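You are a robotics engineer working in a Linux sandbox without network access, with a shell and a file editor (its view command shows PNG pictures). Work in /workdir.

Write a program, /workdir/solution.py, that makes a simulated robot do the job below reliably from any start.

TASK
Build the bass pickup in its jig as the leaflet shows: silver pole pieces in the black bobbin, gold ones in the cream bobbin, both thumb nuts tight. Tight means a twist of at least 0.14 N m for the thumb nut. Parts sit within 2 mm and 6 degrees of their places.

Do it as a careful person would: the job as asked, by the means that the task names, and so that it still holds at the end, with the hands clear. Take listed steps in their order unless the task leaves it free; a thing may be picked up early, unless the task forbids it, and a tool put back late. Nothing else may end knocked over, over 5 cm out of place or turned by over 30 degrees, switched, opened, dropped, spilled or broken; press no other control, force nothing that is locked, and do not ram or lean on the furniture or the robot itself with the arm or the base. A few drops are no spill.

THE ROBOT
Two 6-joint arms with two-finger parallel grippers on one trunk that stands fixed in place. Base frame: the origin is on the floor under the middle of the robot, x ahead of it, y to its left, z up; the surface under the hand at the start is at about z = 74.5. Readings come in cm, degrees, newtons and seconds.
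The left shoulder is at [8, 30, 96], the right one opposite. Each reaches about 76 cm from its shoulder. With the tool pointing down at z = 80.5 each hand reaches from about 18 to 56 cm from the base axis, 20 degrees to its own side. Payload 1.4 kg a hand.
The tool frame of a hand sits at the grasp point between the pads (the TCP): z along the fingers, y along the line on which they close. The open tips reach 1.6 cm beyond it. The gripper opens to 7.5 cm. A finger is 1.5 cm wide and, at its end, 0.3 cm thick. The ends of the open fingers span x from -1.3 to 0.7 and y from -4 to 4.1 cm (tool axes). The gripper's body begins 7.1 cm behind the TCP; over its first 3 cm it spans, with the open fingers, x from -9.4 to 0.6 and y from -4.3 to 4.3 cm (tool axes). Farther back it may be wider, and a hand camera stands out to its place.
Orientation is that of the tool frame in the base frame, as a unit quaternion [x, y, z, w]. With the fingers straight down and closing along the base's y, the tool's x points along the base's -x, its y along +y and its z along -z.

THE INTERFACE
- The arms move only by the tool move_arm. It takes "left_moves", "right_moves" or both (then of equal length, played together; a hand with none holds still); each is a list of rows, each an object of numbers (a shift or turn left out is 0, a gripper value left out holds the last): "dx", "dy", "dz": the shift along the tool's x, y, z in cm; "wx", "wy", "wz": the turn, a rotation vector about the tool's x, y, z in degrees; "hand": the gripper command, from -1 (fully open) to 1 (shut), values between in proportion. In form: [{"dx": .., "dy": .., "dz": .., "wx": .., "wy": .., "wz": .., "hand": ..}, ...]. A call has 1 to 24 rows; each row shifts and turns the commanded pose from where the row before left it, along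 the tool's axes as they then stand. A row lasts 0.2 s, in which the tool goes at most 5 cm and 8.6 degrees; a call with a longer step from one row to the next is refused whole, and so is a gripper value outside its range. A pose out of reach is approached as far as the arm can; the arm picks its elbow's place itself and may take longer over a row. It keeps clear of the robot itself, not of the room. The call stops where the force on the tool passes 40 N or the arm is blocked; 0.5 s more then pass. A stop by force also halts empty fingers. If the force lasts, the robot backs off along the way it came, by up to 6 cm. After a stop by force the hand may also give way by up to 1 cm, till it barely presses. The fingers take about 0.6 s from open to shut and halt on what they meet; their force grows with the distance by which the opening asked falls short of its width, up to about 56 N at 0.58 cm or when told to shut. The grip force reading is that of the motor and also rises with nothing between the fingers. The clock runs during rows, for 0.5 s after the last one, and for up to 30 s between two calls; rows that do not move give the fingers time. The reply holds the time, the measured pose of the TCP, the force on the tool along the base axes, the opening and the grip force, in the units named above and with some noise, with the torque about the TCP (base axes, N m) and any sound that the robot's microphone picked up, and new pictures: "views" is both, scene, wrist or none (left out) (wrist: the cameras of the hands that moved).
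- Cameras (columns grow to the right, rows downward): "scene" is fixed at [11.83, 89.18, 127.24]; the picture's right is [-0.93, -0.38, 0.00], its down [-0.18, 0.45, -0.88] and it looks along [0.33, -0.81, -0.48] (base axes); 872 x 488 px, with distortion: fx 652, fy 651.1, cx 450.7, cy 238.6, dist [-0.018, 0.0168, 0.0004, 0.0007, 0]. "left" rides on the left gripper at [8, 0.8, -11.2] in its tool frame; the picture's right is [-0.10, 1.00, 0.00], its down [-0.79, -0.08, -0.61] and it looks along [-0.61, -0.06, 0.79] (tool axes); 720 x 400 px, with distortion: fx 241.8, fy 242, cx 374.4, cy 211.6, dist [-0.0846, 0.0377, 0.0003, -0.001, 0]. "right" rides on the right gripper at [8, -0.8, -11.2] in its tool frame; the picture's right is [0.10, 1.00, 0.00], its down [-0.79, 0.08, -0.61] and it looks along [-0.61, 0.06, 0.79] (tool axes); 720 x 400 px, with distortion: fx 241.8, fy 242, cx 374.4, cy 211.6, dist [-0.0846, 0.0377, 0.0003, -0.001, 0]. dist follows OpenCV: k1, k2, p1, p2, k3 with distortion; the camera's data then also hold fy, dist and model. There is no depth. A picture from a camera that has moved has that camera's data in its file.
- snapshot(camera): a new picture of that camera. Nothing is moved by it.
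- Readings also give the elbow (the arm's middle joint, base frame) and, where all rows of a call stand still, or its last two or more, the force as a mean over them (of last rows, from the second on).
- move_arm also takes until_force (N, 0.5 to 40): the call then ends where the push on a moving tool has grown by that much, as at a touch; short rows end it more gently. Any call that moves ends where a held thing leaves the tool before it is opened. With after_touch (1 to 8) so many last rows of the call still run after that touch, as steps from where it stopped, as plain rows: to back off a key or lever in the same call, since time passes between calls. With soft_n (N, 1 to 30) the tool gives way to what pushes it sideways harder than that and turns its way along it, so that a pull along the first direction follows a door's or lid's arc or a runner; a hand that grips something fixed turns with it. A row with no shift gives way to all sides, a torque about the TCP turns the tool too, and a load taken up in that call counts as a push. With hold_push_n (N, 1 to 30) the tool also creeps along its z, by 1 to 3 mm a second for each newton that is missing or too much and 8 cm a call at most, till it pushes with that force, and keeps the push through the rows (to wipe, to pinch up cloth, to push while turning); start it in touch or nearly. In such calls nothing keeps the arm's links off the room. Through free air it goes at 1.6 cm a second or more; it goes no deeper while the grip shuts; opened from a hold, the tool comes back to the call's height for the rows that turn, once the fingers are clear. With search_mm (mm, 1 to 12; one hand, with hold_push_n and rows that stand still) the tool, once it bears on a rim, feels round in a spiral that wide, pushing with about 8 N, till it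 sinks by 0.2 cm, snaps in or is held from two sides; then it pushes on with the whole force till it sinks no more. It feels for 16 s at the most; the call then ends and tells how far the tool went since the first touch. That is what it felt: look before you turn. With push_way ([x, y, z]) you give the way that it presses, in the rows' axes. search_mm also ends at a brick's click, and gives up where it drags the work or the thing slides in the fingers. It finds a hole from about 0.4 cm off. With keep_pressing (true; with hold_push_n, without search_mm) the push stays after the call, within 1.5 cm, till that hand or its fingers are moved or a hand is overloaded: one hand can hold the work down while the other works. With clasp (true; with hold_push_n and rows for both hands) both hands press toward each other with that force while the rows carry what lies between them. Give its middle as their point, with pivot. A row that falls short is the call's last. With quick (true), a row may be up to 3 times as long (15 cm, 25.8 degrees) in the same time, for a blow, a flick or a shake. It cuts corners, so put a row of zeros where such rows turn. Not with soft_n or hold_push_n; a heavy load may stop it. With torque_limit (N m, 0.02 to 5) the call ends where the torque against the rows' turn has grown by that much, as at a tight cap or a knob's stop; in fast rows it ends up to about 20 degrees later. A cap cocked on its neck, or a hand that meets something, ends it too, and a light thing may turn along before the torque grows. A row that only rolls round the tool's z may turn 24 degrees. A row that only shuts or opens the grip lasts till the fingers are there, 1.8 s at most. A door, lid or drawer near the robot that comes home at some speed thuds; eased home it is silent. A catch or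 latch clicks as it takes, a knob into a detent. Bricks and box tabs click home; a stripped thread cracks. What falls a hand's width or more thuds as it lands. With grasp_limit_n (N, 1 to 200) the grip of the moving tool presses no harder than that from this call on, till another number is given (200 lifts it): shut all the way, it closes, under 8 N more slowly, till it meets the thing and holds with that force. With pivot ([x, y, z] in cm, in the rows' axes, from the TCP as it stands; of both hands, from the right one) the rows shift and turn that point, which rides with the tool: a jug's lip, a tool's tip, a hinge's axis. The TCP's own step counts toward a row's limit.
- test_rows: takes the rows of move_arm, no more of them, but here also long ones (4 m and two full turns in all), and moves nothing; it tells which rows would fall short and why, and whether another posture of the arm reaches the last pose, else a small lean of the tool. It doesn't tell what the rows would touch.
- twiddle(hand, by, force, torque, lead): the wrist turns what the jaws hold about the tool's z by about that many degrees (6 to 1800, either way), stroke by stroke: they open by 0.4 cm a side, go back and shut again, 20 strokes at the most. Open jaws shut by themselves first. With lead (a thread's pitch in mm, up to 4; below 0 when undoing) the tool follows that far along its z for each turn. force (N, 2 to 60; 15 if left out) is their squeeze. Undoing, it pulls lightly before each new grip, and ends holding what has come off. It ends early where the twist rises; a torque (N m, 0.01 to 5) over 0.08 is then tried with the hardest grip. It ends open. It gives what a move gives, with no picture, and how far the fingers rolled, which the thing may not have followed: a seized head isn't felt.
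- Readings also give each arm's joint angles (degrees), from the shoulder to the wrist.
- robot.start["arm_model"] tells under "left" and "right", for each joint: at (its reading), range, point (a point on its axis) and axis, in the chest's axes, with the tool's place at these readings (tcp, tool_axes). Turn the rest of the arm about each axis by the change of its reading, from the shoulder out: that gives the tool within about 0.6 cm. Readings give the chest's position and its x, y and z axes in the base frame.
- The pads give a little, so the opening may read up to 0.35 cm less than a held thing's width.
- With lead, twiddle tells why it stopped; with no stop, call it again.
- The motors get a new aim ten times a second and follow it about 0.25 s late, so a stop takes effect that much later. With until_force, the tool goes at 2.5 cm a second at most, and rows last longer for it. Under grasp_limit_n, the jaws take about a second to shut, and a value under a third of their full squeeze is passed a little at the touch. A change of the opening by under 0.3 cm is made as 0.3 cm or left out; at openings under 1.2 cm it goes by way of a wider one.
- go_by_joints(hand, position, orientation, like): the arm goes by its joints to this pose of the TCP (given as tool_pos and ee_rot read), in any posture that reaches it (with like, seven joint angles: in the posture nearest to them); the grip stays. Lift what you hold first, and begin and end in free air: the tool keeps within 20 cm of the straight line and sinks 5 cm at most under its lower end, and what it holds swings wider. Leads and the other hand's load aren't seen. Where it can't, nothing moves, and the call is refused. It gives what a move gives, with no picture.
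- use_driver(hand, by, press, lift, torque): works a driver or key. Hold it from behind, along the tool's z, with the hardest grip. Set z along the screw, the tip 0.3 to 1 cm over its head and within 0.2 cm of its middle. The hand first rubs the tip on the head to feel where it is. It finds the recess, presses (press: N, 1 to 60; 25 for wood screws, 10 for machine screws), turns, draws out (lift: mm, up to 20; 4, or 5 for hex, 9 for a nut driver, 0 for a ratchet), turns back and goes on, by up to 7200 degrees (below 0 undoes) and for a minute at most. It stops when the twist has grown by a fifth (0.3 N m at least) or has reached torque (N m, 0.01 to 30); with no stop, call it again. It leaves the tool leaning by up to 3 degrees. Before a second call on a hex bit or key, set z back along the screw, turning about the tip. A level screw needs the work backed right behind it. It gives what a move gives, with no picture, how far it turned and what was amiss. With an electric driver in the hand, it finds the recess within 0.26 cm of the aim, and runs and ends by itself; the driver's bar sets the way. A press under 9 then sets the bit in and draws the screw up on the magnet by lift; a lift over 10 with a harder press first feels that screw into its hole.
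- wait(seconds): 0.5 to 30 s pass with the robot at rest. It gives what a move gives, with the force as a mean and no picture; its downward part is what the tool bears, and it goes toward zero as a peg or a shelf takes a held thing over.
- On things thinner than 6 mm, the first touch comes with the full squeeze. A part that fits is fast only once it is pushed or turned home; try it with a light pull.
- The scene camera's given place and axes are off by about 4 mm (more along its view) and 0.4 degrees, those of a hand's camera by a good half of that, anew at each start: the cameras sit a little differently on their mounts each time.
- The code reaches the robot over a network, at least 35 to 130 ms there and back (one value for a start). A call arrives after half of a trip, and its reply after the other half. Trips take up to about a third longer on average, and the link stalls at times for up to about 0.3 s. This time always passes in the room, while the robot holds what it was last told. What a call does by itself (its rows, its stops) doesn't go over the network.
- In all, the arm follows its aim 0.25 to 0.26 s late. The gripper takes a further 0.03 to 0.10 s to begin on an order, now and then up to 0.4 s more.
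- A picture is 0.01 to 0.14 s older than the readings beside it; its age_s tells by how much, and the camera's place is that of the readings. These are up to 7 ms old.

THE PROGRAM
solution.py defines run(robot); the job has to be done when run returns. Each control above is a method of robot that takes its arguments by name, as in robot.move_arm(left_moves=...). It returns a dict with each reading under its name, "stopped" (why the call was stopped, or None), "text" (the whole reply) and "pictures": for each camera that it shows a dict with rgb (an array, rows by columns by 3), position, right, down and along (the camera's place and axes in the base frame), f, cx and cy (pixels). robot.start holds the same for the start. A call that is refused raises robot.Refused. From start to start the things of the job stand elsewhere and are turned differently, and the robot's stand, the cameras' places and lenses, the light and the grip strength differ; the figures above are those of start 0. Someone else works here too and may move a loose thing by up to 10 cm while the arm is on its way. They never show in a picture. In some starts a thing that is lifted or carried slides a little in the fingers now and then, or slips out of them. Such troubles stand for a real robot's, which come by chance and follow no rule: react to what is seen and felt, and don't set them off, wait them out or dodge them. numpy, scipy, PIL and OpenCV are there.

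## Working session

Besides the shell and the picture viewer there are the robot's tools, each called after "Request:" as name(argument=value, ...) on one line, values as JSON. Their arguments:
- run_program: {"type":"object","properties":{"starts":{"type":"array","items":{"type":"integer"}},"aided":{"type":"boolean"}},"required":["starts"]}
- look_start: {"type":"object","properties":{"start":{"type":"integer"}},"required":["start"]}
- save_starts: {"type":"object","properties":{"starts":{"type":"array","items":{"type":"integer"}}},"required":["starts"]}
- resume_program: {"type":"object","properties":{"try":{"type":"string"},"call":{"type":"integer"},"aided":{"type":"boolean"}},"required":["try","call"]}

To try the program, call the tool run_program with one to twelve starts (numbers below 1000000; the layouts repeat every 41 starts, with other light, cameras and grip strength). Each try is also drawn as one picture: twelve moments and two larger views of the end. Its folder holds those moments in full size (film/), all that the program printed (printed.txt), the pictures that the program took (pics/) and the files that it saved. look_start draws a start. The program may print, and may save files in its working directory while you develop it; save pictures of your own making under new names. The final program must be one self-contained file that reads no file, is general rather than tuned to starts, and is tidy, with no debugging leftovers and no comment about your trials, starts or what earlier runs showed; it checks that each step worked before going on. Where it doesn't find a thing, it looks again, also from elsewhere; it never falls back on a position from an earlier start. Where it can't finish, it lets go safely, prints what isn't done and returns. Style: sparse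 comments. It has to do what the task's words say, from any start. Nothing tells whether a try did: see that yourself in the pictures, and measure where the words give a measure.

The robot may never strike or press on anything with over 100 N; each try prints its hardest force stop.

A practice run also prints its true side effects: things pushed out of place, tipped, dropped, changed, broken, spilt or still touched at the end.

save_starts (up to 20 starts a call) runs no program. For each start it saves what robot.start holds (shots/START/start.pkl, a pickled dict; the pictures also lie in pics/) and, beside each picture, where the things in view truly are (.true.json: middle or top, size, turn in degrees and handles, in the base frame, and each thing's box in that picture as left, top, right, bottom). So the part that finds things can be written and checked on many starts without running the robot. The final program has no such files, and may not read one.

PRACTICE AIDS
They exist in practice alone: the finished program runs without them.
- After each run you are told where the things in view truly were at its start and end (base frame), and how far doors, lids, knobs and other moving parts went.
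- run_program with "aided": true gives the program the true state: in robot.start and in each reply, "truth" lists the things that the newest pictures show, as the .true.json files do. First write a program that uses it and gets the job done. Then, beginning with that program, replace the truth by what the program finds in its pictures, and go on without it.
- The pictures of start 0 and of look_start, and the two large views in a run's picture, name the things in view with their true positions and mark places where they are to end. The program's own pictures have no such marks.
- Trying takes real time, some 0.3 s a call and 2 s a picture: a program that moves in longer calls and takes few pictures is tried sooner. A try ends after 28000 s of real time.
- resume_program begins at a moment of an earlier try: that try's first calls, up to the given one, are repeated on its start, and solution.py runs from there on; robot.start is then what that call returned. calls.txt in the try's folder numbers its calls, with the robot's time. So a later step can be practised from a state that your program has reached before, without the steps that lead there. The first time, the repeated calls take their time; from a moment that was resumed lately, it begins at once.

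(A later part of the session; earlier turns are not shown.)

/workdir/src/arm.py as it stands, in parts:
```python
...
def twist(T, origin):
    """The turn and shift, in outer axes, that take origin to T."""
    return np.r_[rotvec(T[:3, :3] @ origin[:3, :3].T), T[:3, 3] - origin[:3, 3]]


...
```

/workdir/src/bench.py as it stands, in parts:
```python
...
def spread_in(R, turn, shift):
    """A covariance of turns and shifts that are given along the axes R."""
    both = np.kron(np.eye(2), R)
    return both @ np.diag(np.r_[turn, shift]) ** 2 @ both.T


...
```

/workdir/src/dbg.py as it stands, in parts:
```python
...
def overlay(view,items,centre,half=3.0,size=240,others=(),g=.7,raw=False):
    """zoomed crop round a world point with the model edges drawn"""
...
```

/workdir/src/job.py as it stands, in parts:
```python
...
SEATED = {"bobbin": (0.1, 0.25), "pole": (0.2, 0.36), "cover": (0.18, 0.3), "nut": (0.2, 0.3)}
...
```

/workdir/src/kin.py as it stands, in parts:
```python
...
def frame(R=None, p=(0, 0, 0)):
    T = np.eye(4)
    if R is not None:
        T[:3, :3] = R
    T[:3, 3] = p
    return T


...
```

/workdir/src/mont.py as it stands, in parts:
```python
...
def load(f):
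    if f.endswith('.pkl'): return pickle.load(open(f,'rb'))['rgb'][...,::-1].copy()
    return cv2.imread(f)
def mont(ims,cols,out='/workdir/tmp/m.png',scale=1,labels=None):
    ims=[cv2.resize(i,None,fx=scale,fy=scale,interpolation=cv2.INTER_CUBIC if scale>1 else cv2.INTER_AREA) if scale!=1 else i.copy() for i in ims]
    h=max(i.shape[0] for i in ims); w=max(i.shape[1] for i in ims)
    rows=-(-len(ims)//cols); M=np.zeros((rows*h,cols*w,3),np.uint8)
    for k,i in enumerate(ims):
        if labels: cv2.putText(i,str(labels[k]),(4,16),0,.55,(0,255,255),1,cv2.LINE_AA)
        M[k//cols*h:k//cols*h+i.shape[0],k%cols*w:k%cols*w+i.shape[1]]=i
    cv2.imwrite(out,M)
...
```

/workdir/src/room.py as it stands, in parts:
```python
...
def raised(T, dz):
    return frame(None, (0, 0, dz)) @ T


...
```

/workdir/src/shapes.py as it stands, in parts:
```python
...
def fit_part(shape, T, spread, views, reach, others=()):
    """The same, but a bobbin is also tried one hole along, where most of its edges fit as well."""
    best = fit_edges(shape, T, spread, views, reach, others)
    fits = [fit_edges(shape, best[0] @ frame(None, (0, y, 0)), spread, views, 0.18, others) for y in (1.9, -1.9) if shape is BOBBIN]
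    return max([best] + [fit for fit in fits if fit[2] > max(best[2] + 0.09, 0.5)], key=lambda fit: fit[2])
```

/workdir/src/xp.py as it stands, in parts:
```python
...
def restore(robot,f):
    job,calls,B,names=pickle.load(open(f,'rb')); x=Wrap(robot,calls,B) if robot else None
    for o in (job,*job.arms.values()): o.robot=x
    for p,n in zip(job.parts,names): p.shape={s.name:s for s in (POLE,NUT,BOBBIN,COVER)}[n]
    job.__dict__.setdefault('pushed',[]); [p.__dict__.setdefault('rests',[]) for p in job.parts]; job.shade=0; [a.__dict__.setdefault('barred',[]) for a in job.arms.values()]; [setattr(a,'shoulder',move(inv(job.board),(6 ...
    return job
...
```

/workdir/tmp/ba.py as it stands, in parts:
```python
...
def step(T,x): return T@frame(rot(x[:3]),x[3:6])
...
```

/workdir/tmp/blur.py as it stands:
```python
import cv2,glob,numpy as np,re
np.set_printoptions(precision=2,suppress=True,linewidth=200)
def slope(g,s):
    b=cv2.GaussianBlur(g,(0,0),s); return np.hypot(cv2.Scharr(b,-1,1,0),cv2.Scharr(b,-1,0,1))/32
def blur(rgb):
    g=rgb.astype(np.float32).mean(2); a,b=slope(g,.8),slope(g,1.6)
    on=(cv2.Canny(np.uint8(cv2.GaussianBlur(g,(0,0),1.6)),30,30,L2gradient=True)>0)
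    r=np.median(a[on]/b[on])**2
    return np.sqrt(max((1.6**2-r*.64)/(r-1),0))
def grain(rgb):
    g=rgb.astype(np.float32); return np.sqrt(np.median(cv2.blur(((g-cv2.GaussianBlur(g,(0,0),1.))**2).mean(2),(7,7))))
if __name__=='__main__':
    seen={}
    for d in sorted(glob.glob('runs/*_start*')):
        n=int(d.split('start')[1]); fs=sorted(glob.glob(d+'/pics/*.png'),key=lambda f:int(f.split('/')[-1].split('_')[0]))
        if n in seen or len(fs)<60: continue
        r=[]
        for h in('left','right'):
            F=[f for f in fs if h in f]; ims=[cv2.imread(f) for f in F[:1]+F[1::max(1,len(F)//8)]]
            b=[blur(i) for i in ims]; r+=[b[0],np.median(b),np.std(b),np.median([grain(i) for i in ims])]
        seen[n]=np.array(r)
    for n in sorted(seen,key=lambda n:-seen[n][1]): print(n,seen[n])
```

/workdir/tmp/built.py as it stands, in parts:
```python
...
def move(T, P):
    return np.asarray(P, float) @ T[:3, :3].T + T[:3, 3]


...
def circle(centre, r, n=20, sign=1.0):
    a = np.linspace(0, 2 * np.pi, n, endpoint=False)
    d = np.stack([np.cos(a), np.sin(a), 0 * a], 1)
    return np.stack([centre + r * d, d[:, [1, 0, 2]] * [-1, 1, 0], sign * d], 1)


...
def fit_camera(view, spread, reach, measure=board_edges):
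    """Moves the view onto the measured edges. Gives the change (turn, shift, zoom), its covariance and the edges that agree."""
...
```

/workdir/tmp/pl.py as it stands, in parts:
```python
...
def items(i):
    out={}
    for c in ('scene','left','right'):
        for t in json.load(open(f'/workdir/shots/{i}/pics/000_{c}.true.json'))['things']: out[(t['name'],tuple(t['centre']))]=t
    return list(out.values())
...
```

View /workdir/tmp/m.png

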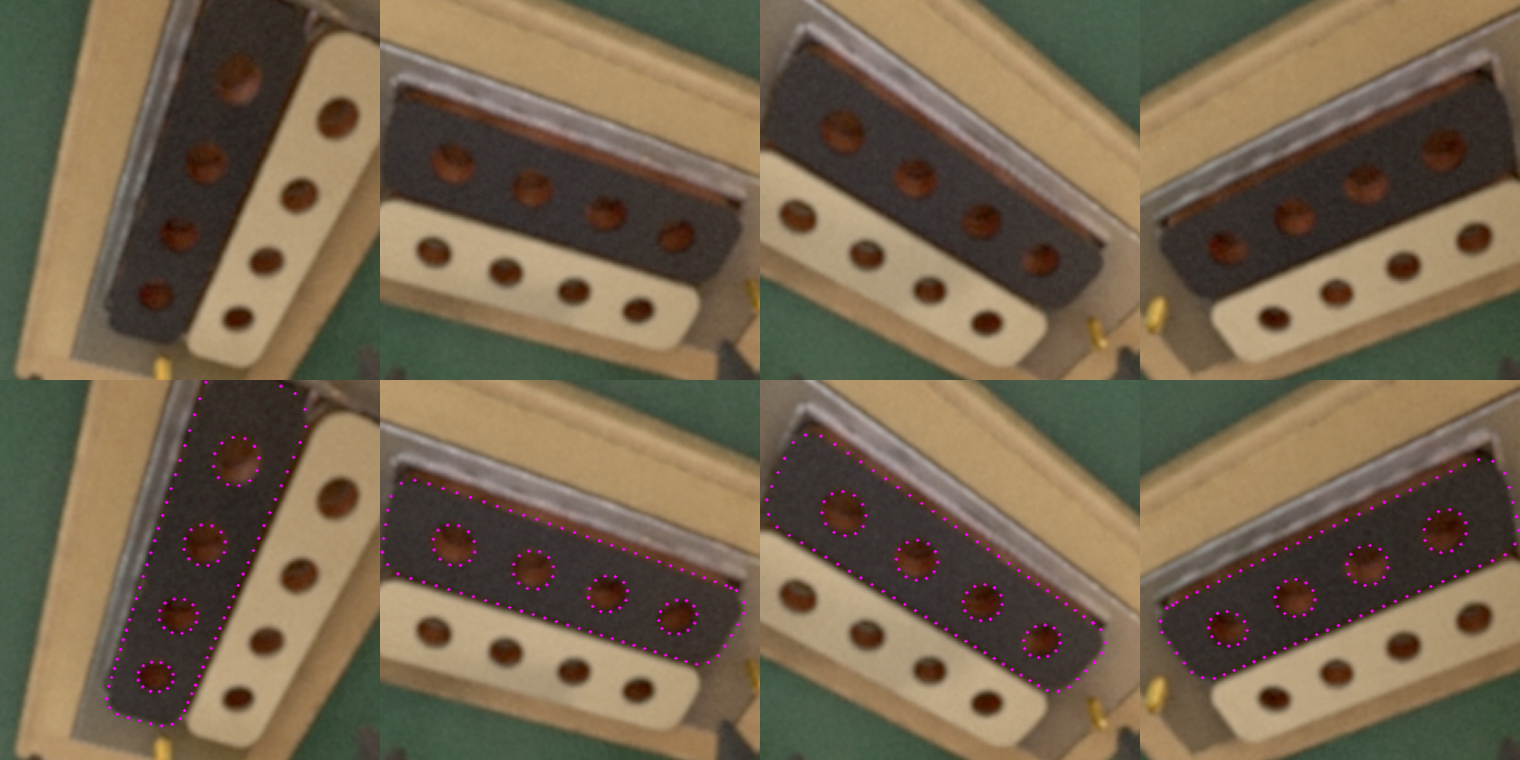

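```bash
cd /workdir; cat > tmp/jigset.py <<'E'
import sys; sys.path.insert(0,'/workdir/src'); sys.path.insert(0,'/workdir/tmp')
from xp import *
from blur import blur
import glob,re
out=[]
for d in sorted(glob.glob('/workdir/runs/06[123]_*')+glob.glob('/workdir/runs/07[16]_*')+glob.glob('/workdir/runs/08[079]_*')):
    nums=sorted(int(f[-9:-5]) for f in glob.glob(d+'/v*.view')); n=-1; prev=None
    soft={h:blur(cv2.imread(d+'/pics/000_%s.png'%h)) for h in HANDS}
    for l in open(d+'/log.txt'):
        if l.startswith('>>>'): n+=1
        m=re.match(r'\s+in jig \[(.*?)\] \[(.*?)\] TRUE\[(.*?)\].*#(\d+)',l)
        if not m: prev=None; continue
        tw,sh,tr=(np.array(x.split(),float) for x in m.groups()[:3]); N=int(m.group(4)); k=5 if prev else 2; prev=N
        if abs(tw[5]+tr[2])>.12 and n<11: print('off',d[-12:],n,tw,tr); continue
        V=[pickle.load(open(d+'/v%04d.view'%i,'rb'))[0] for i in [i for i in nums if i<=N][-k:]]
        for v in V: v.soft=soft[v.hand]; v.truth=None
        f=d+'/s%02d.state'%(n+1); f=f if os.path.exists(f) else d+'/s%02d.state'%n
        j=restore(None,f)
        out.append(dict(run=d.split('/')[-1],n=n,N=N,V=V,things=[(p.shape.name,p.pose) for p in j.parts if p.fitted],studs=j.studs,plate=j.plate,sh=sh))
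pickle.dump(out,open('/workdir/tmp/jigset.pk','wb')); print(len(out))
E
time python tmp/jigset.py; ls -la tmp/jigset.pk; free -g
```

```text
off /061_start56 0 [ 2.54 -0.82  0.08  0.01  0.11  0.22] [-0.    0.08  0.03]
off /061_start56 0 [ 2.62 -0.78  0.16  0.02  0.12  0.21] [-0.01  0.07  0.04]
off /061_start59 0 [ 2.65 -0.15  0.07  0.08  0.45  0.21] [-0.04 -0.04  0.04]
off /061_start59 0 [ 2.69 -0.56 -0.11  0.08  0.45  0.21] [-0.04 -0.04  0.04]
off /061_start59 0 [ 2.28 -0.49 -1.02  0.1   0.04  0.2 ] [-0.08 -0.01 -0.05]
off /061_start59 0 [ 2.53 -0.78 -0.79  0.11  0.04  0.19] [-0.08 -0.01 -0.04]
off /061_start59 0 [ 0.12  9.59  0.51  0.07 -0.02  0.21] [ 0.03  0.05 -0.06]
off /061_start59 0 [ 0.03  9.67  0.34  0.08 -0.02  0.21] [ 0.02  0.04 -0.06]
off /061_start64 1 [-0.27 -0.04 -2.79 -0.11  0.17  0.38] [-0.03 -0.05 -0.03]
off /061_start64 1 [-0.28  0.13 -2.83 -0.13  0.18  0.39] [-0.01 -0.05 -0.04]
off 071_start230 0 [ 0.05 -0.95  1.05  0.18  0.06  0.4 ] [-0.02 -0.05 -0.05]
off 071_start230 0 [ 0.12 -0.81  1.15  0.19  0.06  0.41] [-0.02 -0.04 -0.06]
off 071_start233 0 [2.34 0.04 0.12 0.03 0.28 0.17] [-0.01  0.07  0.08]
off 071_start233 0 [2.34 0.74 0.12 0.03 0.28 0.21] [-0.    0.07  0.04]
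off 071_start252 0 [-0.33  8.59 -0.86  0.09 -0.03  0.18] [-0.01  0.02 -0.03]
off 071_start252 0 [-0.27  8.78 -0.87  0.08 -0.03  0.19] [-0.01  0.02 -0.04]
off 080_start328 10 [-0.6  -1.73  0.16 -0.14  0.11  0.37] [-0.   -0.07  0.03]
off 080_start328 10 [-0.7  -1.77  0.09 -0.14  0.11  0.36] [-0.   -0.08  0.04]
off 080_start329 0 [-1.47  3.4   0.46 -0.06  0.35  0.24] [ 0.11 -1.89  0.01]
off 080_start329 0 [-2.08  3.26  0.18 -0.04  0.35  0.2 ] [ 0.09 -1.89  0.05]
off 080_start329 0 [ 1.22  4.12 -0.46 -0.08 -0.39  0.22] [0.15 2.   0.03]
off 080_start329 0 [ 2.07  3.68 -0.13 -0.06 -0.38  0.19] [0.12 1.99 0.06]
off 080_start329 0 [ 1.39  9.62 -1.24  0.07 -0.04  0.33] [0.09 1.98 0.12]
off 080_start329 0 [ 1.81 10.52 -1.09  0.06 -0.05  0.37] [0.1  1.98 0.08]
off 080_start330 1 [ 0.92  3.08  1.1  -0.02  0.13  0.36] [-0.01  1.88 -0.01]
off 080_start330 1 [1.12 2.77 1.1  0.01 0.11 0.33] [-0.04  1.9   0.02]
off 080_start330 1 [  0.07 -10.23   0.39  -0.2    0.14   0.18] [0.36 1.38 0.17]
off 080_start330 1 [ 0.37 11.95  0.5   0.08  0.08  0.2 ] [0.09 1.44 0.15]
off 080_start336 1 [ -0.05 -11.26   0.12   0.13  -0.03   0.2 ] [ 0.04 -0.04  0.05]
off 080_start336 1 [ -0.03 -11.33   0.25   0.12  -0.03   0.21] [ 0.04 -0.04  0.04]
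off 080_start343 1 [-0.14 10.24 -0.75  0.07 -0.05  0.19] [-0.02 -0.01 -0.04]
off 080_start343 1 [-0.2  10.14 -0.89  0.07 -0.05  0.19] [-0.03  0.   -0.04]
off 080_start343 1 [ 2.53  0.22 -0.16  0.09  0.52  0.21] [0.02 0.02 0.04]
off 080_start343 1 [2.7  0.11 0.07 0.08 0.52 0.21] [0.03 0.02 0.04]
off 080_start343 1 [ 2.5   0.13 -0.74  0.07  0.35  0.2 ] [0.01 0.01 0.05]
off 080_start343 1 [ 2.65  0.14 -0.5   0.05  0.35  0.21] [0.03 0.01 0.04]
off 080_start343 1 [1.21 4.41 0.46 0.03 0.44 0.36] [-0.03  0.04 -0.01]
off 080_start343 1 [1.26 4.48 0.56 0.01 0.44 0.37] [-0.01  0.04 -0.02]
off 87_start1029 1 [-0.26  9.88 -0.94  0.08 -0.01  0.19] [-0.03 -0.09 -0.04]
off 87_start1029 1 [-0.15 10.2  -0.73  0.07 -0.01  0.19] [-0.02 -0.09 -0.04]
off 087_start394 0 [-0.13 13.06 -0.4   0.11  0.1   0.18] [0.37 0.19 0.17]
off 087_start394 0 [-0.3  13.79 -0.58  0.11  0.13  0.17] [0.37 0.16 0.18]
off 087_start394 0 [ 1.61  8.4   4.62 -0.23  0.16  0.38] [-0.09  0.03 -0.03]
off 087_start394 0 [ 1.94  8.49  5.53 -0.26  0.16  0.39] [-0.07  0.03 -0.04]
837
-rw-r--r-- 1 agent agent 1465902521 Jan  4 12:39 tmp/jigset.pk
               total        used        free      shared  buff/cache   available
Mem:               3           0           3           0           0           3
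Swap:              0           0           0/workdir/tmp/blur.py:8: RuntimeWarning: invalid value encountered in divide
  r=np.median(a[on]/b[on])**2

real	1m56.514s
user	1m39.528s
sys	0m11.436s
```

```bash
cd /workdir; mkdir -p tmp/js; python - <<'E'
import sys; sys.path.insert(0,'/workdir/src')
from xp import *
import collections
D=pickle.load(open('/workdir/tmp/jigset.pk','rb')); by=collections.defaultdict(list)
for c in D: by[c['run']].append(c)
for k,v in by.items(): pickle.dump(v,open('/workdir/tmp/js/%s.pk'%k,'wb'))
E
rm tmp/jigset.pk; cat > tmp/jigeval.py <<'E'
import sys; sys.path.insert(0,'/workdir/src')
from xp import *
import glob,collections,multiprocessing as mp
cv2.setNumThreads(1)
S={s.name:s for s in (POLE,NUT,BOBBIN,COVER)}
def case(c,n):
    th=[(S[a],T) for a,T in c['things']]+[RAILS_AT]
    if n<2:
        shape=BOBBIN; seat=c['plate']@frame(None,(ROW*(1-2*n),0,.65))
        g=[(seat, (0.2, 0.3, 0.4), (0.06, 0.06, 0.015)), (raised(seat, 0.35), (1, 3, 2), (0.3, 0.3, 0.15))]
        g+=[(raised(seat, 0.2) @ frame(rot([0, s, 0])), (0.5, 1.5, 1), (0.25, 0.1, 0.04)) for s in (11, -11)]
        g+=[(raised(seat, 0.17) @ frame(rot([s, 0, 0])), (0.2, 0.3, 0.4), (0.06, 0.2, 0.015)) for s in (2.3, -2.3)]
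    elif n<10:
        shape=POLE; b=[T for s,T in th if s is BOBBIN and (T[0,3]>0)==(n<6)]
        if not b: return
        seat=frame(None,move(b[0],(0,HOLE_ROW[(n-2)%4],.65))+(0,0,-.2)); g=[(raised(seat, z), [0.5 + z] * 3, (0.1, 0.1, 0.03 + z / 10)) for z in (0.0, 0.7, 1.3)]
    elif n==10:
        shape=COVER; seat=raised(c['plate'],1.); g=[(seat, [0.3] * 3, (0.06, 0.06, 0.03)), (raised(seat, 0.7), [4] * 3, (0.2, 0.2, 0.4))]
    elif n<13:
        shape=NUT; seat=raised(c['studs'][n-11],1.65); g=[(raised(seat, -z), [1.0] * 3, (0.06, 0.06, 0.15)) for z in (0.1, 0.45)]
    else: return
    return shape,seat,g,[(s,T) for s,T in th if not (s is shape and np.linalg.norm(T[:3,3]-seat[:3,3])<.9) and np.linalg.norm(T[:3,3]-seat[:3,3])<s.radius+7]
def plain(v): return cv2.GaussianBlur(v.rgb.astype(np.float32),(0,0),.6)
def sharp(target):
    def f(v):
        a=plain(v); k=max(v.soft**2-target**2,0)/1.2**2
        return a+k*(a-cv2.GaussianBlur(a,(0,0),1.2))
    return f
def sharp2(gain):
    def f(v):
        a=plain(v); k=gain*max(v.soft**2-.75**2,0)
        return np.maximum(a+k*(a-cv2.GaussianBlur(a,(0,0),1.2)),0)
    return f
def judge(shape,seat,g,others,V):
    fits=[fit_part(shape,T,spread_in(np.eye(3),turn,shift),V,2*max(shift),others) for T,turn,shift in g]
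    down=np.array([f[0][2,3]<seat[2,3]+SEATED[shape.name][0] for f in fits]); s=np.array([f[2] for f in fits])
    return max(s[down],default=0),max(s[~down],default=0)
def work(a):
    f,name=a; prep=eval(name); out=[]
    for c in pickle.load(open(f,'rb')):
        for v in c['V']: v.soft=np.nan_to_num(v.soft,nan=.7); v.img=prep(v)
        for absent in (0,1):
            k=case(c,c['n']+absent)
            if k and not (absent and c['n']==11): out.append((c['run'],c['n']+absent,absent,len(c['V']),c['V'][0].soft,*judge(*k,c['V'])))
    return out
def kind(n): return ['cream','black'][n] if n<2 else 'gold' if n<6 else 'silver' if n<10 else 'cover' if n==10 else 'nut'
def report(R):
    for k in ('cream','black','gold','silver','cover','nut'):
        P=[r for r in R if kind(r[1])==k and not r[2]]; A=np.array([r[5] for r in R if kind(r[1])==k and r[2]] or [0]); P.sort(key=lambda r:r[5]); a=np.array([r[4:] for r in P])
        print(' %-6s present'%k,np.percentile(a[:,1],[0,3,10,50]),'soft med %.2f'%np.median(a[a[:,0]>1,1]),'margin',np.percentile(a[:,1]-a[:,2],[0,3,50]),'absent',np.percentile(A,[50,90,97,100]),*['%s/%d/%d/%.2f'%(r[0][9:],r[1],r[3],r[5]) for r in P[:4]])
if __name__=='__main__':
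    for name in sys.argv[1:]:
        with mp.Pool(2) as p: R=sum(p.map(work,[(f,name) for f in sorted(glob.glob('/workdir/tmp/js/*.pk'))],1),[])
        print(name); report(R); pickle.dump(R,open('/workdir/tmp/je_%s.pk'%name,'wb'))
E
export OMP_NUM_THREADS=1 OPENBLAS_NUM_THREADS=1; time python tmp/jigeval.py plain 'sharp2(1.5)'
```

```text
plain
 cream  present [0.53 0.54 0.58 0.75] soft med 0.60 margin [0.03 0.12 0.3 ] absent [0. 0. 0. 0.] 325/0/2/0.53 60/0/2/0.53 87/0/2/0.54 98/0/2/0.56
 black  present [0.26 0.3  0.38 0.49] soft med 0.49 margin [-0.02 -0.02  0.11] absent [0.18 0.23 0.25 0.3 ] 110/1/2/0.26 1036/1/2/0.27 1036/1/5/0.30 336/1/2/0.33
 gold   present [0.29 0.43 0.48 0.58] soft med 0.51 margin [0.   0.16 0.32] absent [0.17 0.23 0.26 0.52] 130/4/2/0.29 104/5/2/0.35 110/2/2/0.36 230/3/2/0.42
 silver present [0.36 0.45 0.49 0.59] soft med 0.53 margin [0.02 0.13 0.29] absent [0.14 0.19 0.25 0.44] 110/9/2/0.36 1029/6/2/0.40 230/8/2/0.42 85/7/2/0.42
 cover  present [0.39 0.42 0.45 0.5 ] soft med 0.49 margin [0.26 0.27 0.36] absent [0.27 0.31 0.33 0.33] 87/10/2/0.39 108/10/2/0.42 56/10/2/0.42 116/10/2/0.42
 nut    present [0.35 0.39 0.42 0.5 ] soft med 0.45 margin [0.35 0.39 0.5 ] absent [0.1  0.14 0.16 0.18] 230/11/2/0.35 230/12/2/0.38 250/11/2/0.38 250/11/2/0.38
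sharp2(1.5)
 cream  present [0.55 0.57 0.59 0.75] soft med 0.62 margin [-0.    0.12  0.29] absent [0. 0. 0. 0.] 60/0/2/0.55 1031/0/2/0.56 98/0/2/0.57 325/0/2/0.58
 black  present [0.31 0.38 0.39 0.51] soft med 0.51 margin [-0.02 -0.02  0.11] absent [0.2  0.25 0.26 0.31] 1036/1/2/0.31 110/1/2/0.37 85/1/2/0.38 104/1/2/0.38
 gold   present [0.3  0.47 0.51 0.6 ] soft med 0.56 margin [0.03 0.15 0.32] absent [0.17 0.24 0.28 0.52] 110/2/2/0.30 130/4/2/0.33 60/2/2/0.44 230/3/2/0.44
 silver present [0.38 0.47 0.51 0.6 ] soft med 0.55 margin [0.02 0.12 0.29] absent [0.15 0.22 0.26 0.44] 110/9/2/0.38 85/7/2/0.42 1029/6/2/0.44 230/8/2/0.44
 cover  present [0.42 0.43 0.46 0.51] soft med 0.52 margin [0.26 0.27 0.37] absent [0.29 0.32 0.33 0.34] 56/10/2/0.42 87/10/2/0.42 116/10/2/0.43 332/10/2/0.43
 nut    present [0.27 0.41 0.44 0.52] soft med 0.48 margin [0.27 0.41 0.52] absent [0.1  0.15 0.17 0.18] 230/11/2/0.27 250/11/2/0.40 310/11/2/0.40 230/12/2/0.41
real	3m19.085s
user	6m20.871s
sys	0m3.990s
```

```bash
cd /workdir; cat > tmp/jigshow.py <<'E'
import sys; sys.path.insert(0,'/workdir/tmp')
from jigeval import *
R=pickle.load(open('/workdir/tmp/je_plain.pk','rb'))
print([r for r in R if r[2] and r[5]>.3 and 1<r[1]<10])
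ims=[]
for r in sorted([r for r in R if not r[2] and 1<r[1]<10],key=lambda r:r[5])[:5]+[r for r in R if r[2] and r[5]>.4]:
    c=[c for c in pickle.load(open('/workdir/tmp/js/%s.pk'%r[0],'rb')) if c['n']==r[1]-r[2]][0]
    for v in c['V']: v.img=plain(v)
    shape,seat,g,others=case(c,r[1]); T,turn,shift=g[0]
    fit=lambda V:fit_part(shape,T,spread_in(np.eye(3),turn,shift),V,2*max(shift),others)
    F=fit(c['V']); print(r[:4],c['N'],'%.2f'%F[2],[(v.hand,v.agree,round(fit([v])[2],2),twist(fit([v])[0],seat)[3:],np.sqrt(np.diag(v.spread))[3:6]) for v in c['V']])
    ims+=[overlay(v,[(shape,F[0])],seat[:3,3],2,220,others) for v in c['V'][:2]]
mont(ims,6)
E
python tmp/jigshow.py | sed 's/np.float64//g; s/array//g'
```

```text
[('062_start110', 2, 1, 2, np.float32(1.1178225), (0.3765621963508329), (0.28754536601890646)), ('062_start117', 2, 1, 2, np.float32(0.8569385), (0.465094624970117), (0.3306918096915087)), ('062_start117', 7, 1, 2, np.float32(0.8569385), (0.41025859618078186), (0.21450466715677804)), ('062_start117', 8, 1, 2, np.float32(0.8569385), (0.33376289237912954), (0.2630530853373092)), ('071_start233', 2, 1, 2, np.float32(0.8180855), (0.4506419571613681), (0.29547202530621447)), ('071_start233', 3, 1, 2, np.float32(0.8180855), (0.44259724059996036), (0.22356352547457367)), ('071_start233', 7, 1, 2, np.float32(0.8180855), (0.3444589853169441), (0.23433937988678694)), ('071_start240', 2, 1, 2, np.float32(0.7404835), (0.5201784499404799), (0.478355687398092)), ('071_start240', 3, 1, 2, np.float32(0.7404835), (0.43366329880338), (0.3104405835327312)), ('071_start240', 7, 1, 2, np.float32(0.7404835), (0.4370040082833255), (0.2771240946602993)), ('071_start240', 8, 1, 2, np.float32(0.7404835), (0.34573949523570946), (0.28999464582940837))]
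('063_start130', 4, 0, 2) 314 0.29 [('left', 361, (0.42), ([ 0.04, -0.04,  0.01]), ([0.02, 0.04, 0.02])), ('left', 189, (0.66), ([-0.12,  0.06, -0.01]), ([0.02, 0.03, 0.02]))]
('063_start104', 5, 0, 2) 499 0.35 [('left', 304, (0.56), ([-0.07,  0.08, -0.01]), ([0.02, 0.04, 0.02])), ('left', 308, (0.42), ([0.1 , 0.03, 0.01]), ([0.02, 0.02, 0.02]))]
('062_start110', 2, 0, 2) 175 0.36 [('right', 182, (0.24), ([-0.04, -0.02, -0.  ]), ([0.02, 0.02, 0.02])), ('right', 170, (0.61), ([-0.08, -0.12, -0.  ]), ([0.03, 0.04, 0.02]))]
('062_start110', 9, 0, 2) 550 0.36 [('right', 302, (0.39), ([-0.05,  0.02,  0.  ]), ([0.02, 0.02, 0.02])), ('right', 214, (0.37), ([-0.02, -0.03,  0.  ]), ([0.03, 0.03, 0.02]))]
('087_start1029', 6, 0, 2) 632 0.40 [('left', 160, (0.63), ([-0.06,  0.04, -0.01]), ([0.02, 0.04, 0.02])), ('left', 161, (0.37), ([0.02, 0.04, 0.  ]), ([0.02, 0.03, 0.02]))]
('062_start117', 2, 1, 2) 118 0.47 [('right', 285, (0.61), ([-0.16,  0.11, -0.01]), ([0.02, 0.02, 0.01])), ('right', 264, (0.85), ([-0.11, -0.06, -0.  ]), ([0.03, 0.03, 0.02]))]
('062_start117', 7, 1, 2) 325 0.41 [('right', 291, (0.5), ([-0.05, -0.1 , -0.  ]), ([0.02, 0.02, 0.01])), ('right', 286, (0.37), ([ 0.01, -0.14, -0.  ]), ([0.03, 0.03, 0.02]))]
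('071_start233', 2, 1, 2) 152 0.45 [('right', 310, (0.24), ([ 0.07, -0.04,  0.  ]), ([0.02, 0.02, 0.01])), ('right', 293, (0.85), ([-0.12, -0.07, -0.  ]), ([0.02, 0.03, 0.02]))]
('071_start233', 3, 1, 2) 195 0.44 [('right', 244, (0.83), ([-0.12, -0.05, -0.  ]), ([0.02, 0.02, 0.02])), ('right', 256, (0.24), ([0.  , 0.04, 0.  ]), ([0.02, 0.03, 0.02]))]
('071_start240', 2, 1, 2) 123 0.52 [('right', 300, (0.26), ([0.01, 0.01, 0.  ]), ([0.02, 0.02, 0.01])), ('right', 317, (0.91), ([-0.05, -0.02, -0.  ]), ([0.03, 0.03, 0.02]))]
('071_start240', 3, 1, 2) 168 0.43 [('right', 232, (0.88), ([-0.14, -0.09, -0.  ]), ([0.02, 0.02, 0.02])), ('right', 278, (0.17), ([-0.01, -0.02, -0.  ]), ([0.02, 0.03, 0.02]))]
('071_start240', 7, 1, 2) 409 0.44 [('right', 300, (0.5), ([-0.02, -0.11, -0.  ]), ([0.02, 0.02, 0.01])), ('right', 305, (0.49), ([ 0.03, -0.13, -0.  ]), ([0.03, 0.03, 0.02]))]
```

View /workdir/tmp/m.png

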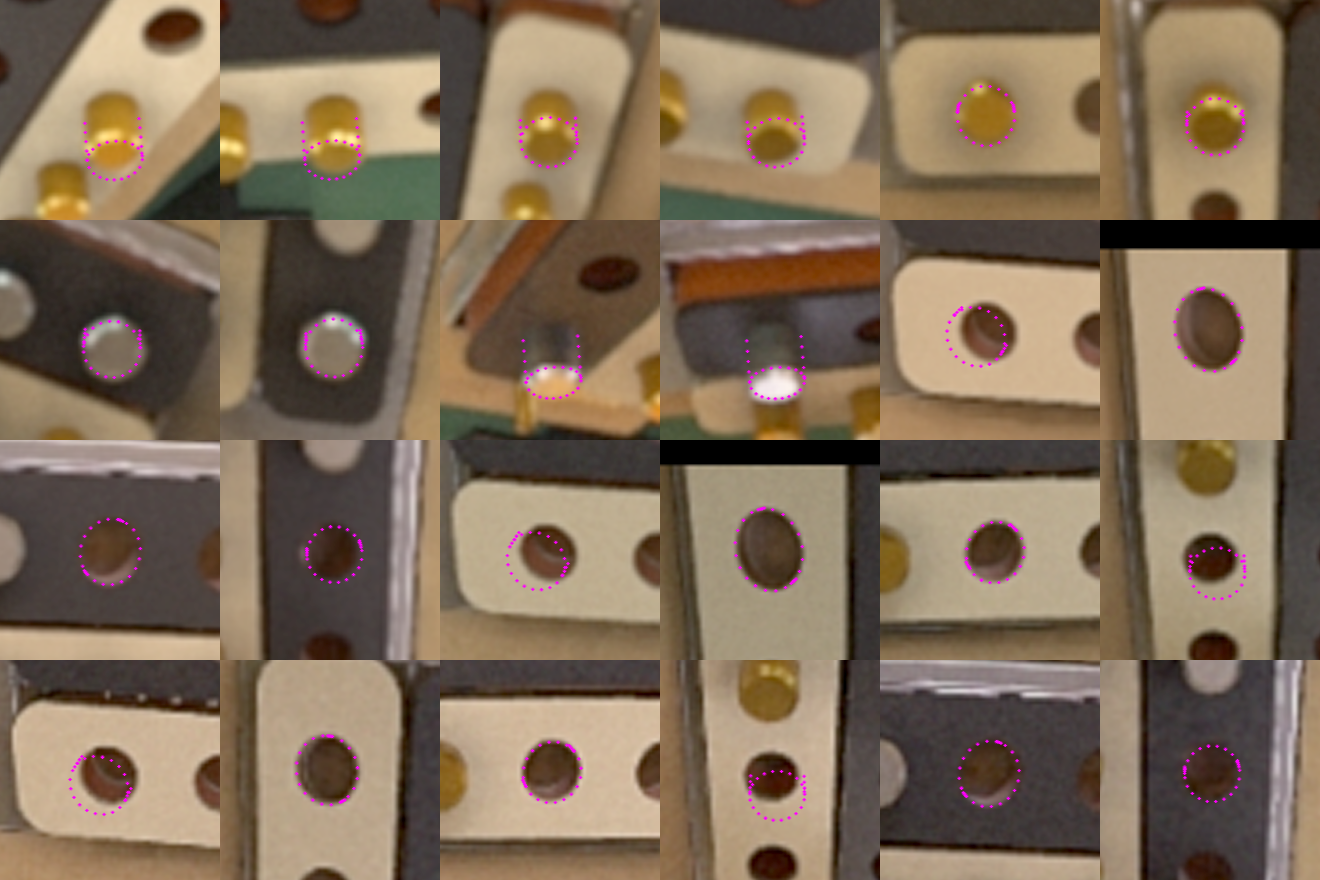

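```bash
cd /workdir; cat > tmp/holes3.py <<'E'
import pickle,numpy as np,collections,cv2
np.set_printoptions(precision=2,suppress=True,linewidth=200)
D=[r for r in pickle.load(open('tmp/holes.pk','rb')) if r[5]>.6]
X=np.array([np.log((r[6][:7].mean(0)+5)/(r[8]+5)) for r in D]); cream=np.array([r[2] for r in D]); full=np.array([r[4] for r in D])
im=np.full((600,1200,3),255,np.uint8)
for x,c,f in zip(X,cream,full):
    col=[[(255,0,0),(120,120,120)],[(0,0,255),(0,190,220)]][int(c)][int(f)]
    cv2.circle(im,(int(400+300*(x[1]-x[0])),int(120-150*x[1])),1,col,-1); cv2.circle(im,(int(950+200*(x[2]-x[0])),int(120-150*x[1])),1,col,-1)
cv2.imwrite('tmp/m.png',im)
for a in (0,1,1.5,2,3):
    s=X[:,1]+a*(X[:,1]-X[:,0]); print(a)
    for c in (1,0):
        print('  ',c,'empty',np.percentile(s[(cream==c)&~full],[50,95,99,99.7,100]),'full',np.percentile(s[(cream==c)&full],[0,.3,1,5,50]))
s=X[:,1]+2*(X[:,1]-X[:,0])
print([(D[k][0][4:],D[k][1],D[k][3],round(D[k][5],2),round(s[k],2)) for k in np.argsort(np.where(full,s,9))[:12]])
print([(D[k][0][4:],D[k][1],D[k][3],round(D[k][5],2),round(s[k],2)) for k in np.argsort(np.where(~full,-s,9))[:12]])
E
python tmp/holes3.py | sed 's/np.float..//g'
```

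```text
0
   1 empty [-1.62 -1.05 -0.91 -0.82 -0.67] full [-1.58 -1.34 -0.92 -0.64 -0.33]
   0 empty [-1.79 -1.18 -0.97 -0.8  -0.53] full [-2.06 -1.67 -1.53 -1.34 -0.46]
1
   1 empty [-2.25 -1.32 -1.11 -0.9  -0.67] full [-1.55 -1.28 -1.17 -0.84 -0.48]
   0 empty [-2.48 -1.5  -1.18 -0.9  -0.59] full [-1.93 -1.57 -1.4  -1.18 -0.28]
1.5
   1 empty [-2.56 -1.46 -1.18 -0.95 -0.67] full [-1.54 -1.44 -1.26 -0.94 -0.56]
   0 empty [-2.81 -1.64 -1.25 -0.92 -0.61] full [-1.86 -1.51 -1.34 -1.12 -0.19]
2
   1 empty [-2.85 -1.56 -1.22 -0.98 -0.67] full [-1.72 -1.58 -1.4  -1.04 -0.64]
   0 empty [-3.16 -1.78 -1.32 -0.96 -0.63] full [-1.79 -1.45 -1.29 -1.05 -0.11]
3
   1 empty [-3.47 -1.78 -1.32 -1.05 -0.66] full [-2.09 -1.91 -1.62 -1.25 -0.8 ]
   0 empty [-3.84 -2.06 -1.49 -1.05 -0.59] full [-1.66 -1.39 -1.19 -0.91  0.06]
[('start233', '0449', 2.85, (0.73), (-1.79)), ('start120', '0634', 2.85, (0.64), (-1.72)), ('start120', '0634', 0.95, (0.7), (-1.66)), ('start120', '0626', 0.95, (0.65), (-1.65)), ('start120', '0592', 2.85, (0.62), (-1.65)), ('start120', '0548', 0.95, (0.61), (-1.65)), ('start120', '0592', 0.95, (0.66), (-1.64)), ('start120', '0374', 2.85, (0.61), (-1.63)), ('start120', '0368', 0.95, (0.61), (-1.63)), ('start120', '0631', -0.95, (0.64), (-1.62)), ('start120', '0318', 0.95, (0.64), (-1.61)), ('start99', '0532', 2.85, (0.63), (-1.61))]
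[('start110', '0131', -2.85, (1.0), (-0.63)), ('start333', '0717', 2.85, (1.0), (-0.64)), ('start333', '0455', 2.85, (1.0), (-0.66)), ('start110', '0131', -2.85, (0.99), (-0.67)), ('start85', '0117', -2.85, (0.99), (-0.73)), ('start110', '0137', -0.95, (0.99), (-0.73)), ('start110', '0226', -0.95, (0.99), (-0.76)), ('start333', '0952', 0.95, (0.99), (-0.86)), ('start110', '0383', -0.95, (0.99), (-0.87)), ('start333', '0838', -2.85, (0.99), (-0.88)), ('start333', '1069', -2.85, (0.99), (-0.91)), ('start333', '0717', 0.95, (0.99), (-0.91))]
```

View /workdir/tmp/m.png

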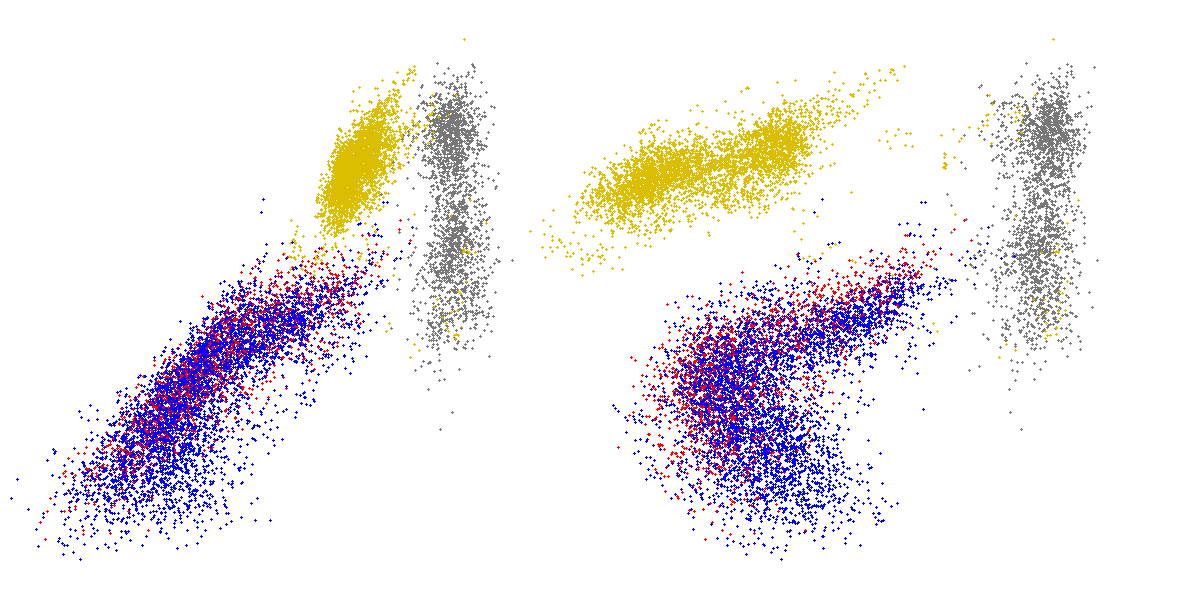

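```bash
cd /workdir; python - <<'E'
import re,glob,numpy as np
for f in sorted(glob.glob('runs/0[678]*/log.txt')):
    for l in open(f):
        if l.startswith('>>>'): step=l[4:].strip()
        m=re.match(r'\s+in jig \[(.*?)\] \[(.*?)\] TRUE\[(.*?)\]',l)
        if m:
            tw,sh,tr=(np.array(x.split(),float) for x in m.groups())
            if tw[5]+tr[2]>.12 and 'nut' not in step and abs(tr).max()<.5: print(f[9:-8],step[:5],'%.2f/%.2f'%(sh[0],sh.max()),end='; ')
print()
import pickle,collections
D=[r for r in pickle.load(open('tmp/holes.pk','rb'))]
X=np.array([np.log((r[6][0]+5)/(r[8]+5)) for r in D]); cream=np.array([r[2] for r in D]); full=np.array([r[4] for r in D])
s=np.maximum(X[:,1]+.45-.35*(X[:,2]-X[:,0]),X[:,2]-X[:,0]-.12)
for c in (1,0):
    print('  ',c,'empty',np.percentile(s[(cream==c)&~full],[50,95,99,99.7,100]).round(2),'full',np.percentile(s[(cream==c)&full],[0,.3,1,5,50]).round(2))
print([(D[k][0][4:],D[k][1],bool(D[k][2]),D[k][3],float(round(D[k][5],2)),float(round(s[k],2))) for k in np.argsort(np.where(full,s,9))[:10]])
E
cat >> tmp/jigeval.py <<'E'
E
python - <<'E'
s=open('/workdir/tmp/jigeval.py').read()
s=s.replace("def judge(","""def rereg(prep):
    def f(v):
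        v.img=prep(v); fit_camera(v,v.spread*3,3); return v.img
    return f
def judge(""")
open('/workdir/tmp/jigeval.py','w').write(s)
E
export OMP_NUM_THREADS=1 OPENBLAS_NUM_THREADS=1; time python tmp/jigeval.py 'rereg(plain)' 'rereg(sharp2(1.5))'
```

```text
start38 cream 0.28/0.67; start56 cream 0.21/0.74; start56 cream 0.20/0.73; start59 cream 0.11/0.57; start59 cream 0.11/0.60; start59 cream 0.18/0.57; start59 cream 0.20/0.60; start59 cream 0.16/0.59; start59 cream 0.23/0.59; start64 black 0.10/0.68; start64 black 0.10/0.66; start189 cream 0.16/0.64; start189 cream 0.16/0.66; start189 cream 0.16/0.70; start189 cream 0.17/0.70; start230 cream 0.16/0.55; start230 cream 0.17/0.53; start233 cream 0.27/0.72; start233 cream 0.27/0.75; start252 cream 0.18/0.59; start252 cream 0.20/0.58; start328 cover 0.22/0.52; start328 cover 0.19/0.50; start336 black 0.28/0.43; start336 black 0.29/0.46; start343 black 0.19/0.60; start343 black 0.22/0.59; start343 black 0.07/0.60; start343 black 0.09/0.61; start343 black 0.10/0.63; start343 black 0.11/0.62; start343 black 0.09/0.66; start343 black 0.13/0.64; start1029 black 0.24/0.65; start1029 black 0.24/0.62; start394 cream 0.13/0.30; start394 cream 0.14/0.31; start394 cream 0.15/0.52; start394 cream 0.14/0.53; 
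   1 empty [-0.79 -0.28  0.05  0.49  0.72] full [-0.57 -0.17  0.04  0.22  0.57]
   0 empty [-0.83 -0.34 -0.1   0.12  0.42] full [-0.41 -0.07 -0.    0.12  0.34]
[('start308', '0818', True, -2.85, 0.52, -0.5699999928474426), ('start112', '0438', False, 0.95, 0.81, -0.4099999964237213), ('start308', '1031', True, -2.85, 0.52, -0.4000000059604645), ('start308', '1080', True, 0.95, 0.76, -0.4000000059604645), ('start112', '0438', False, 2.85, 0.77, -0.3499999940395355), ('start336', '0945', True, 0.95, 0.69, -0.3499999940395355), ('start308', '0955', True, -2.85, 0.49, -0.30000001192092896), ('start56', '0822', True, -2.85, 0.38, -0.2800000011920929), ('start230', '0759', True, -2.85, 0.35, -0.2800000011920929), ('start308', '0740', True, 0.95, 0.6, -0.25)]
rereg(plain)
 cream  present [0.52 0.53 0.58 0.74] soft med 0.60 margin [0.03 0.12 0.29] absent [0. 0. 0. 0.] 60/0/2/0.52 325/0/2/0.53 87/0/2/0.53 394/0/2/0.56
 black  present [0.26 0.3  0.38 0.49] soft med 0.49 margin [-0.03 -0.02  0.12] absent [0.18 0.23 0.25 0.3 ] 110/1/2/0.26 1036/1/2/0.27 1036/1/5/0.30 336/1/2/0.33
 gold   present [0.25 0.42 0.47 0.58] soft med 0.50 margin [-0.03  0.16  0.31] absent [0.16 0.23 0.26 0.52] 104/5/2/0.25 110/2/2/0.25 130/4/2/0.27 91/5/2/0.29
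 silver present [0.36 0.46 0.49 0.58] soft med 0.52 margin [0.02 0.13 0.28] absent [0.14 0.19 0.26 0.44] 110/9/2/0.36 230/8/2/0.41 85/7/2/0.41 1029/6/2/0.41
 cover  present [0.37 0.42 0.44 0.49] soft med 0.49 margin [0.25 0.26 0.37] absent [0.27 0.32 0.33 0.33] 87/10/2/0.37 108/10/2/0.42 56/10/2/0.42 116/10/2/0.42
 nut    present [0.37 0.39 0.43 0.51] soft med 0.45 margin [0.37 0.39 0.51] absent [0.09 0.13 0.16 0.17] 230/11/2/0.37 230/12/2/0.38 250/11/2/0.38 250/11/2/0.38
rereg(sharp2(1.5))
 cream  present [0.54 0.57 0.6  0.75] soft med 0.62 margin [-0.    0.12  0.29] absent [0. 0. 0. 0.] 60/0/2/0.54 1031/0/2/0.56 325/0/2/0.57 87/0/2/0.57
 black  present [0.31 0.37 0.39 0.51] soft med 0.52 margin [-0.03 -0.02  0.11] absent [0.2  0.25 0.26 0.3 ] 1036/1/2/0.31 85/1/2/0.37 1036/1/5/0.37 110/1/2/0.38
 gold   present [0.32 0.47 0.51 0.59] soft med 0.55 margin [0.01 0.16 0.31] absent [0.17 0.24 0.28 0.52] 130/4/2/0.32 104/5/2/0.38 230/3/2/0.44 60/2/2/0.45
 silver present [0.37 0.47 0.51 0.6 ] soft med 0.54 margin [0.02 0.12 0.28] absent [0.15 0.21 0.25 0.44] 110/9/2/0.37 85/7/2/0.42 230/8/2/0.43 108/7/2/0.46
 cover  present [0.42 0.42 0.45 0.51] soft med 0.52 margin [0.26 0.26 0.37] absent [0.29 0.32 0.33 0.34] 87/10/2/0.42 56/10/2/0.42 332/10/2/0.42 108/10/2/0.43
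 nut    present [0.37 0.42 0.44 0.52] soft med 0.48 margin [0.37 0.42 0.52] absent [0.11 0.15 0.17 0.17] 230/11/2/0.37 250/11/2/0.40 230/12/2/0.41 310/11/2/0.41
real	3m47.868s
user	7m3.801s
sys	0m3.689s
```

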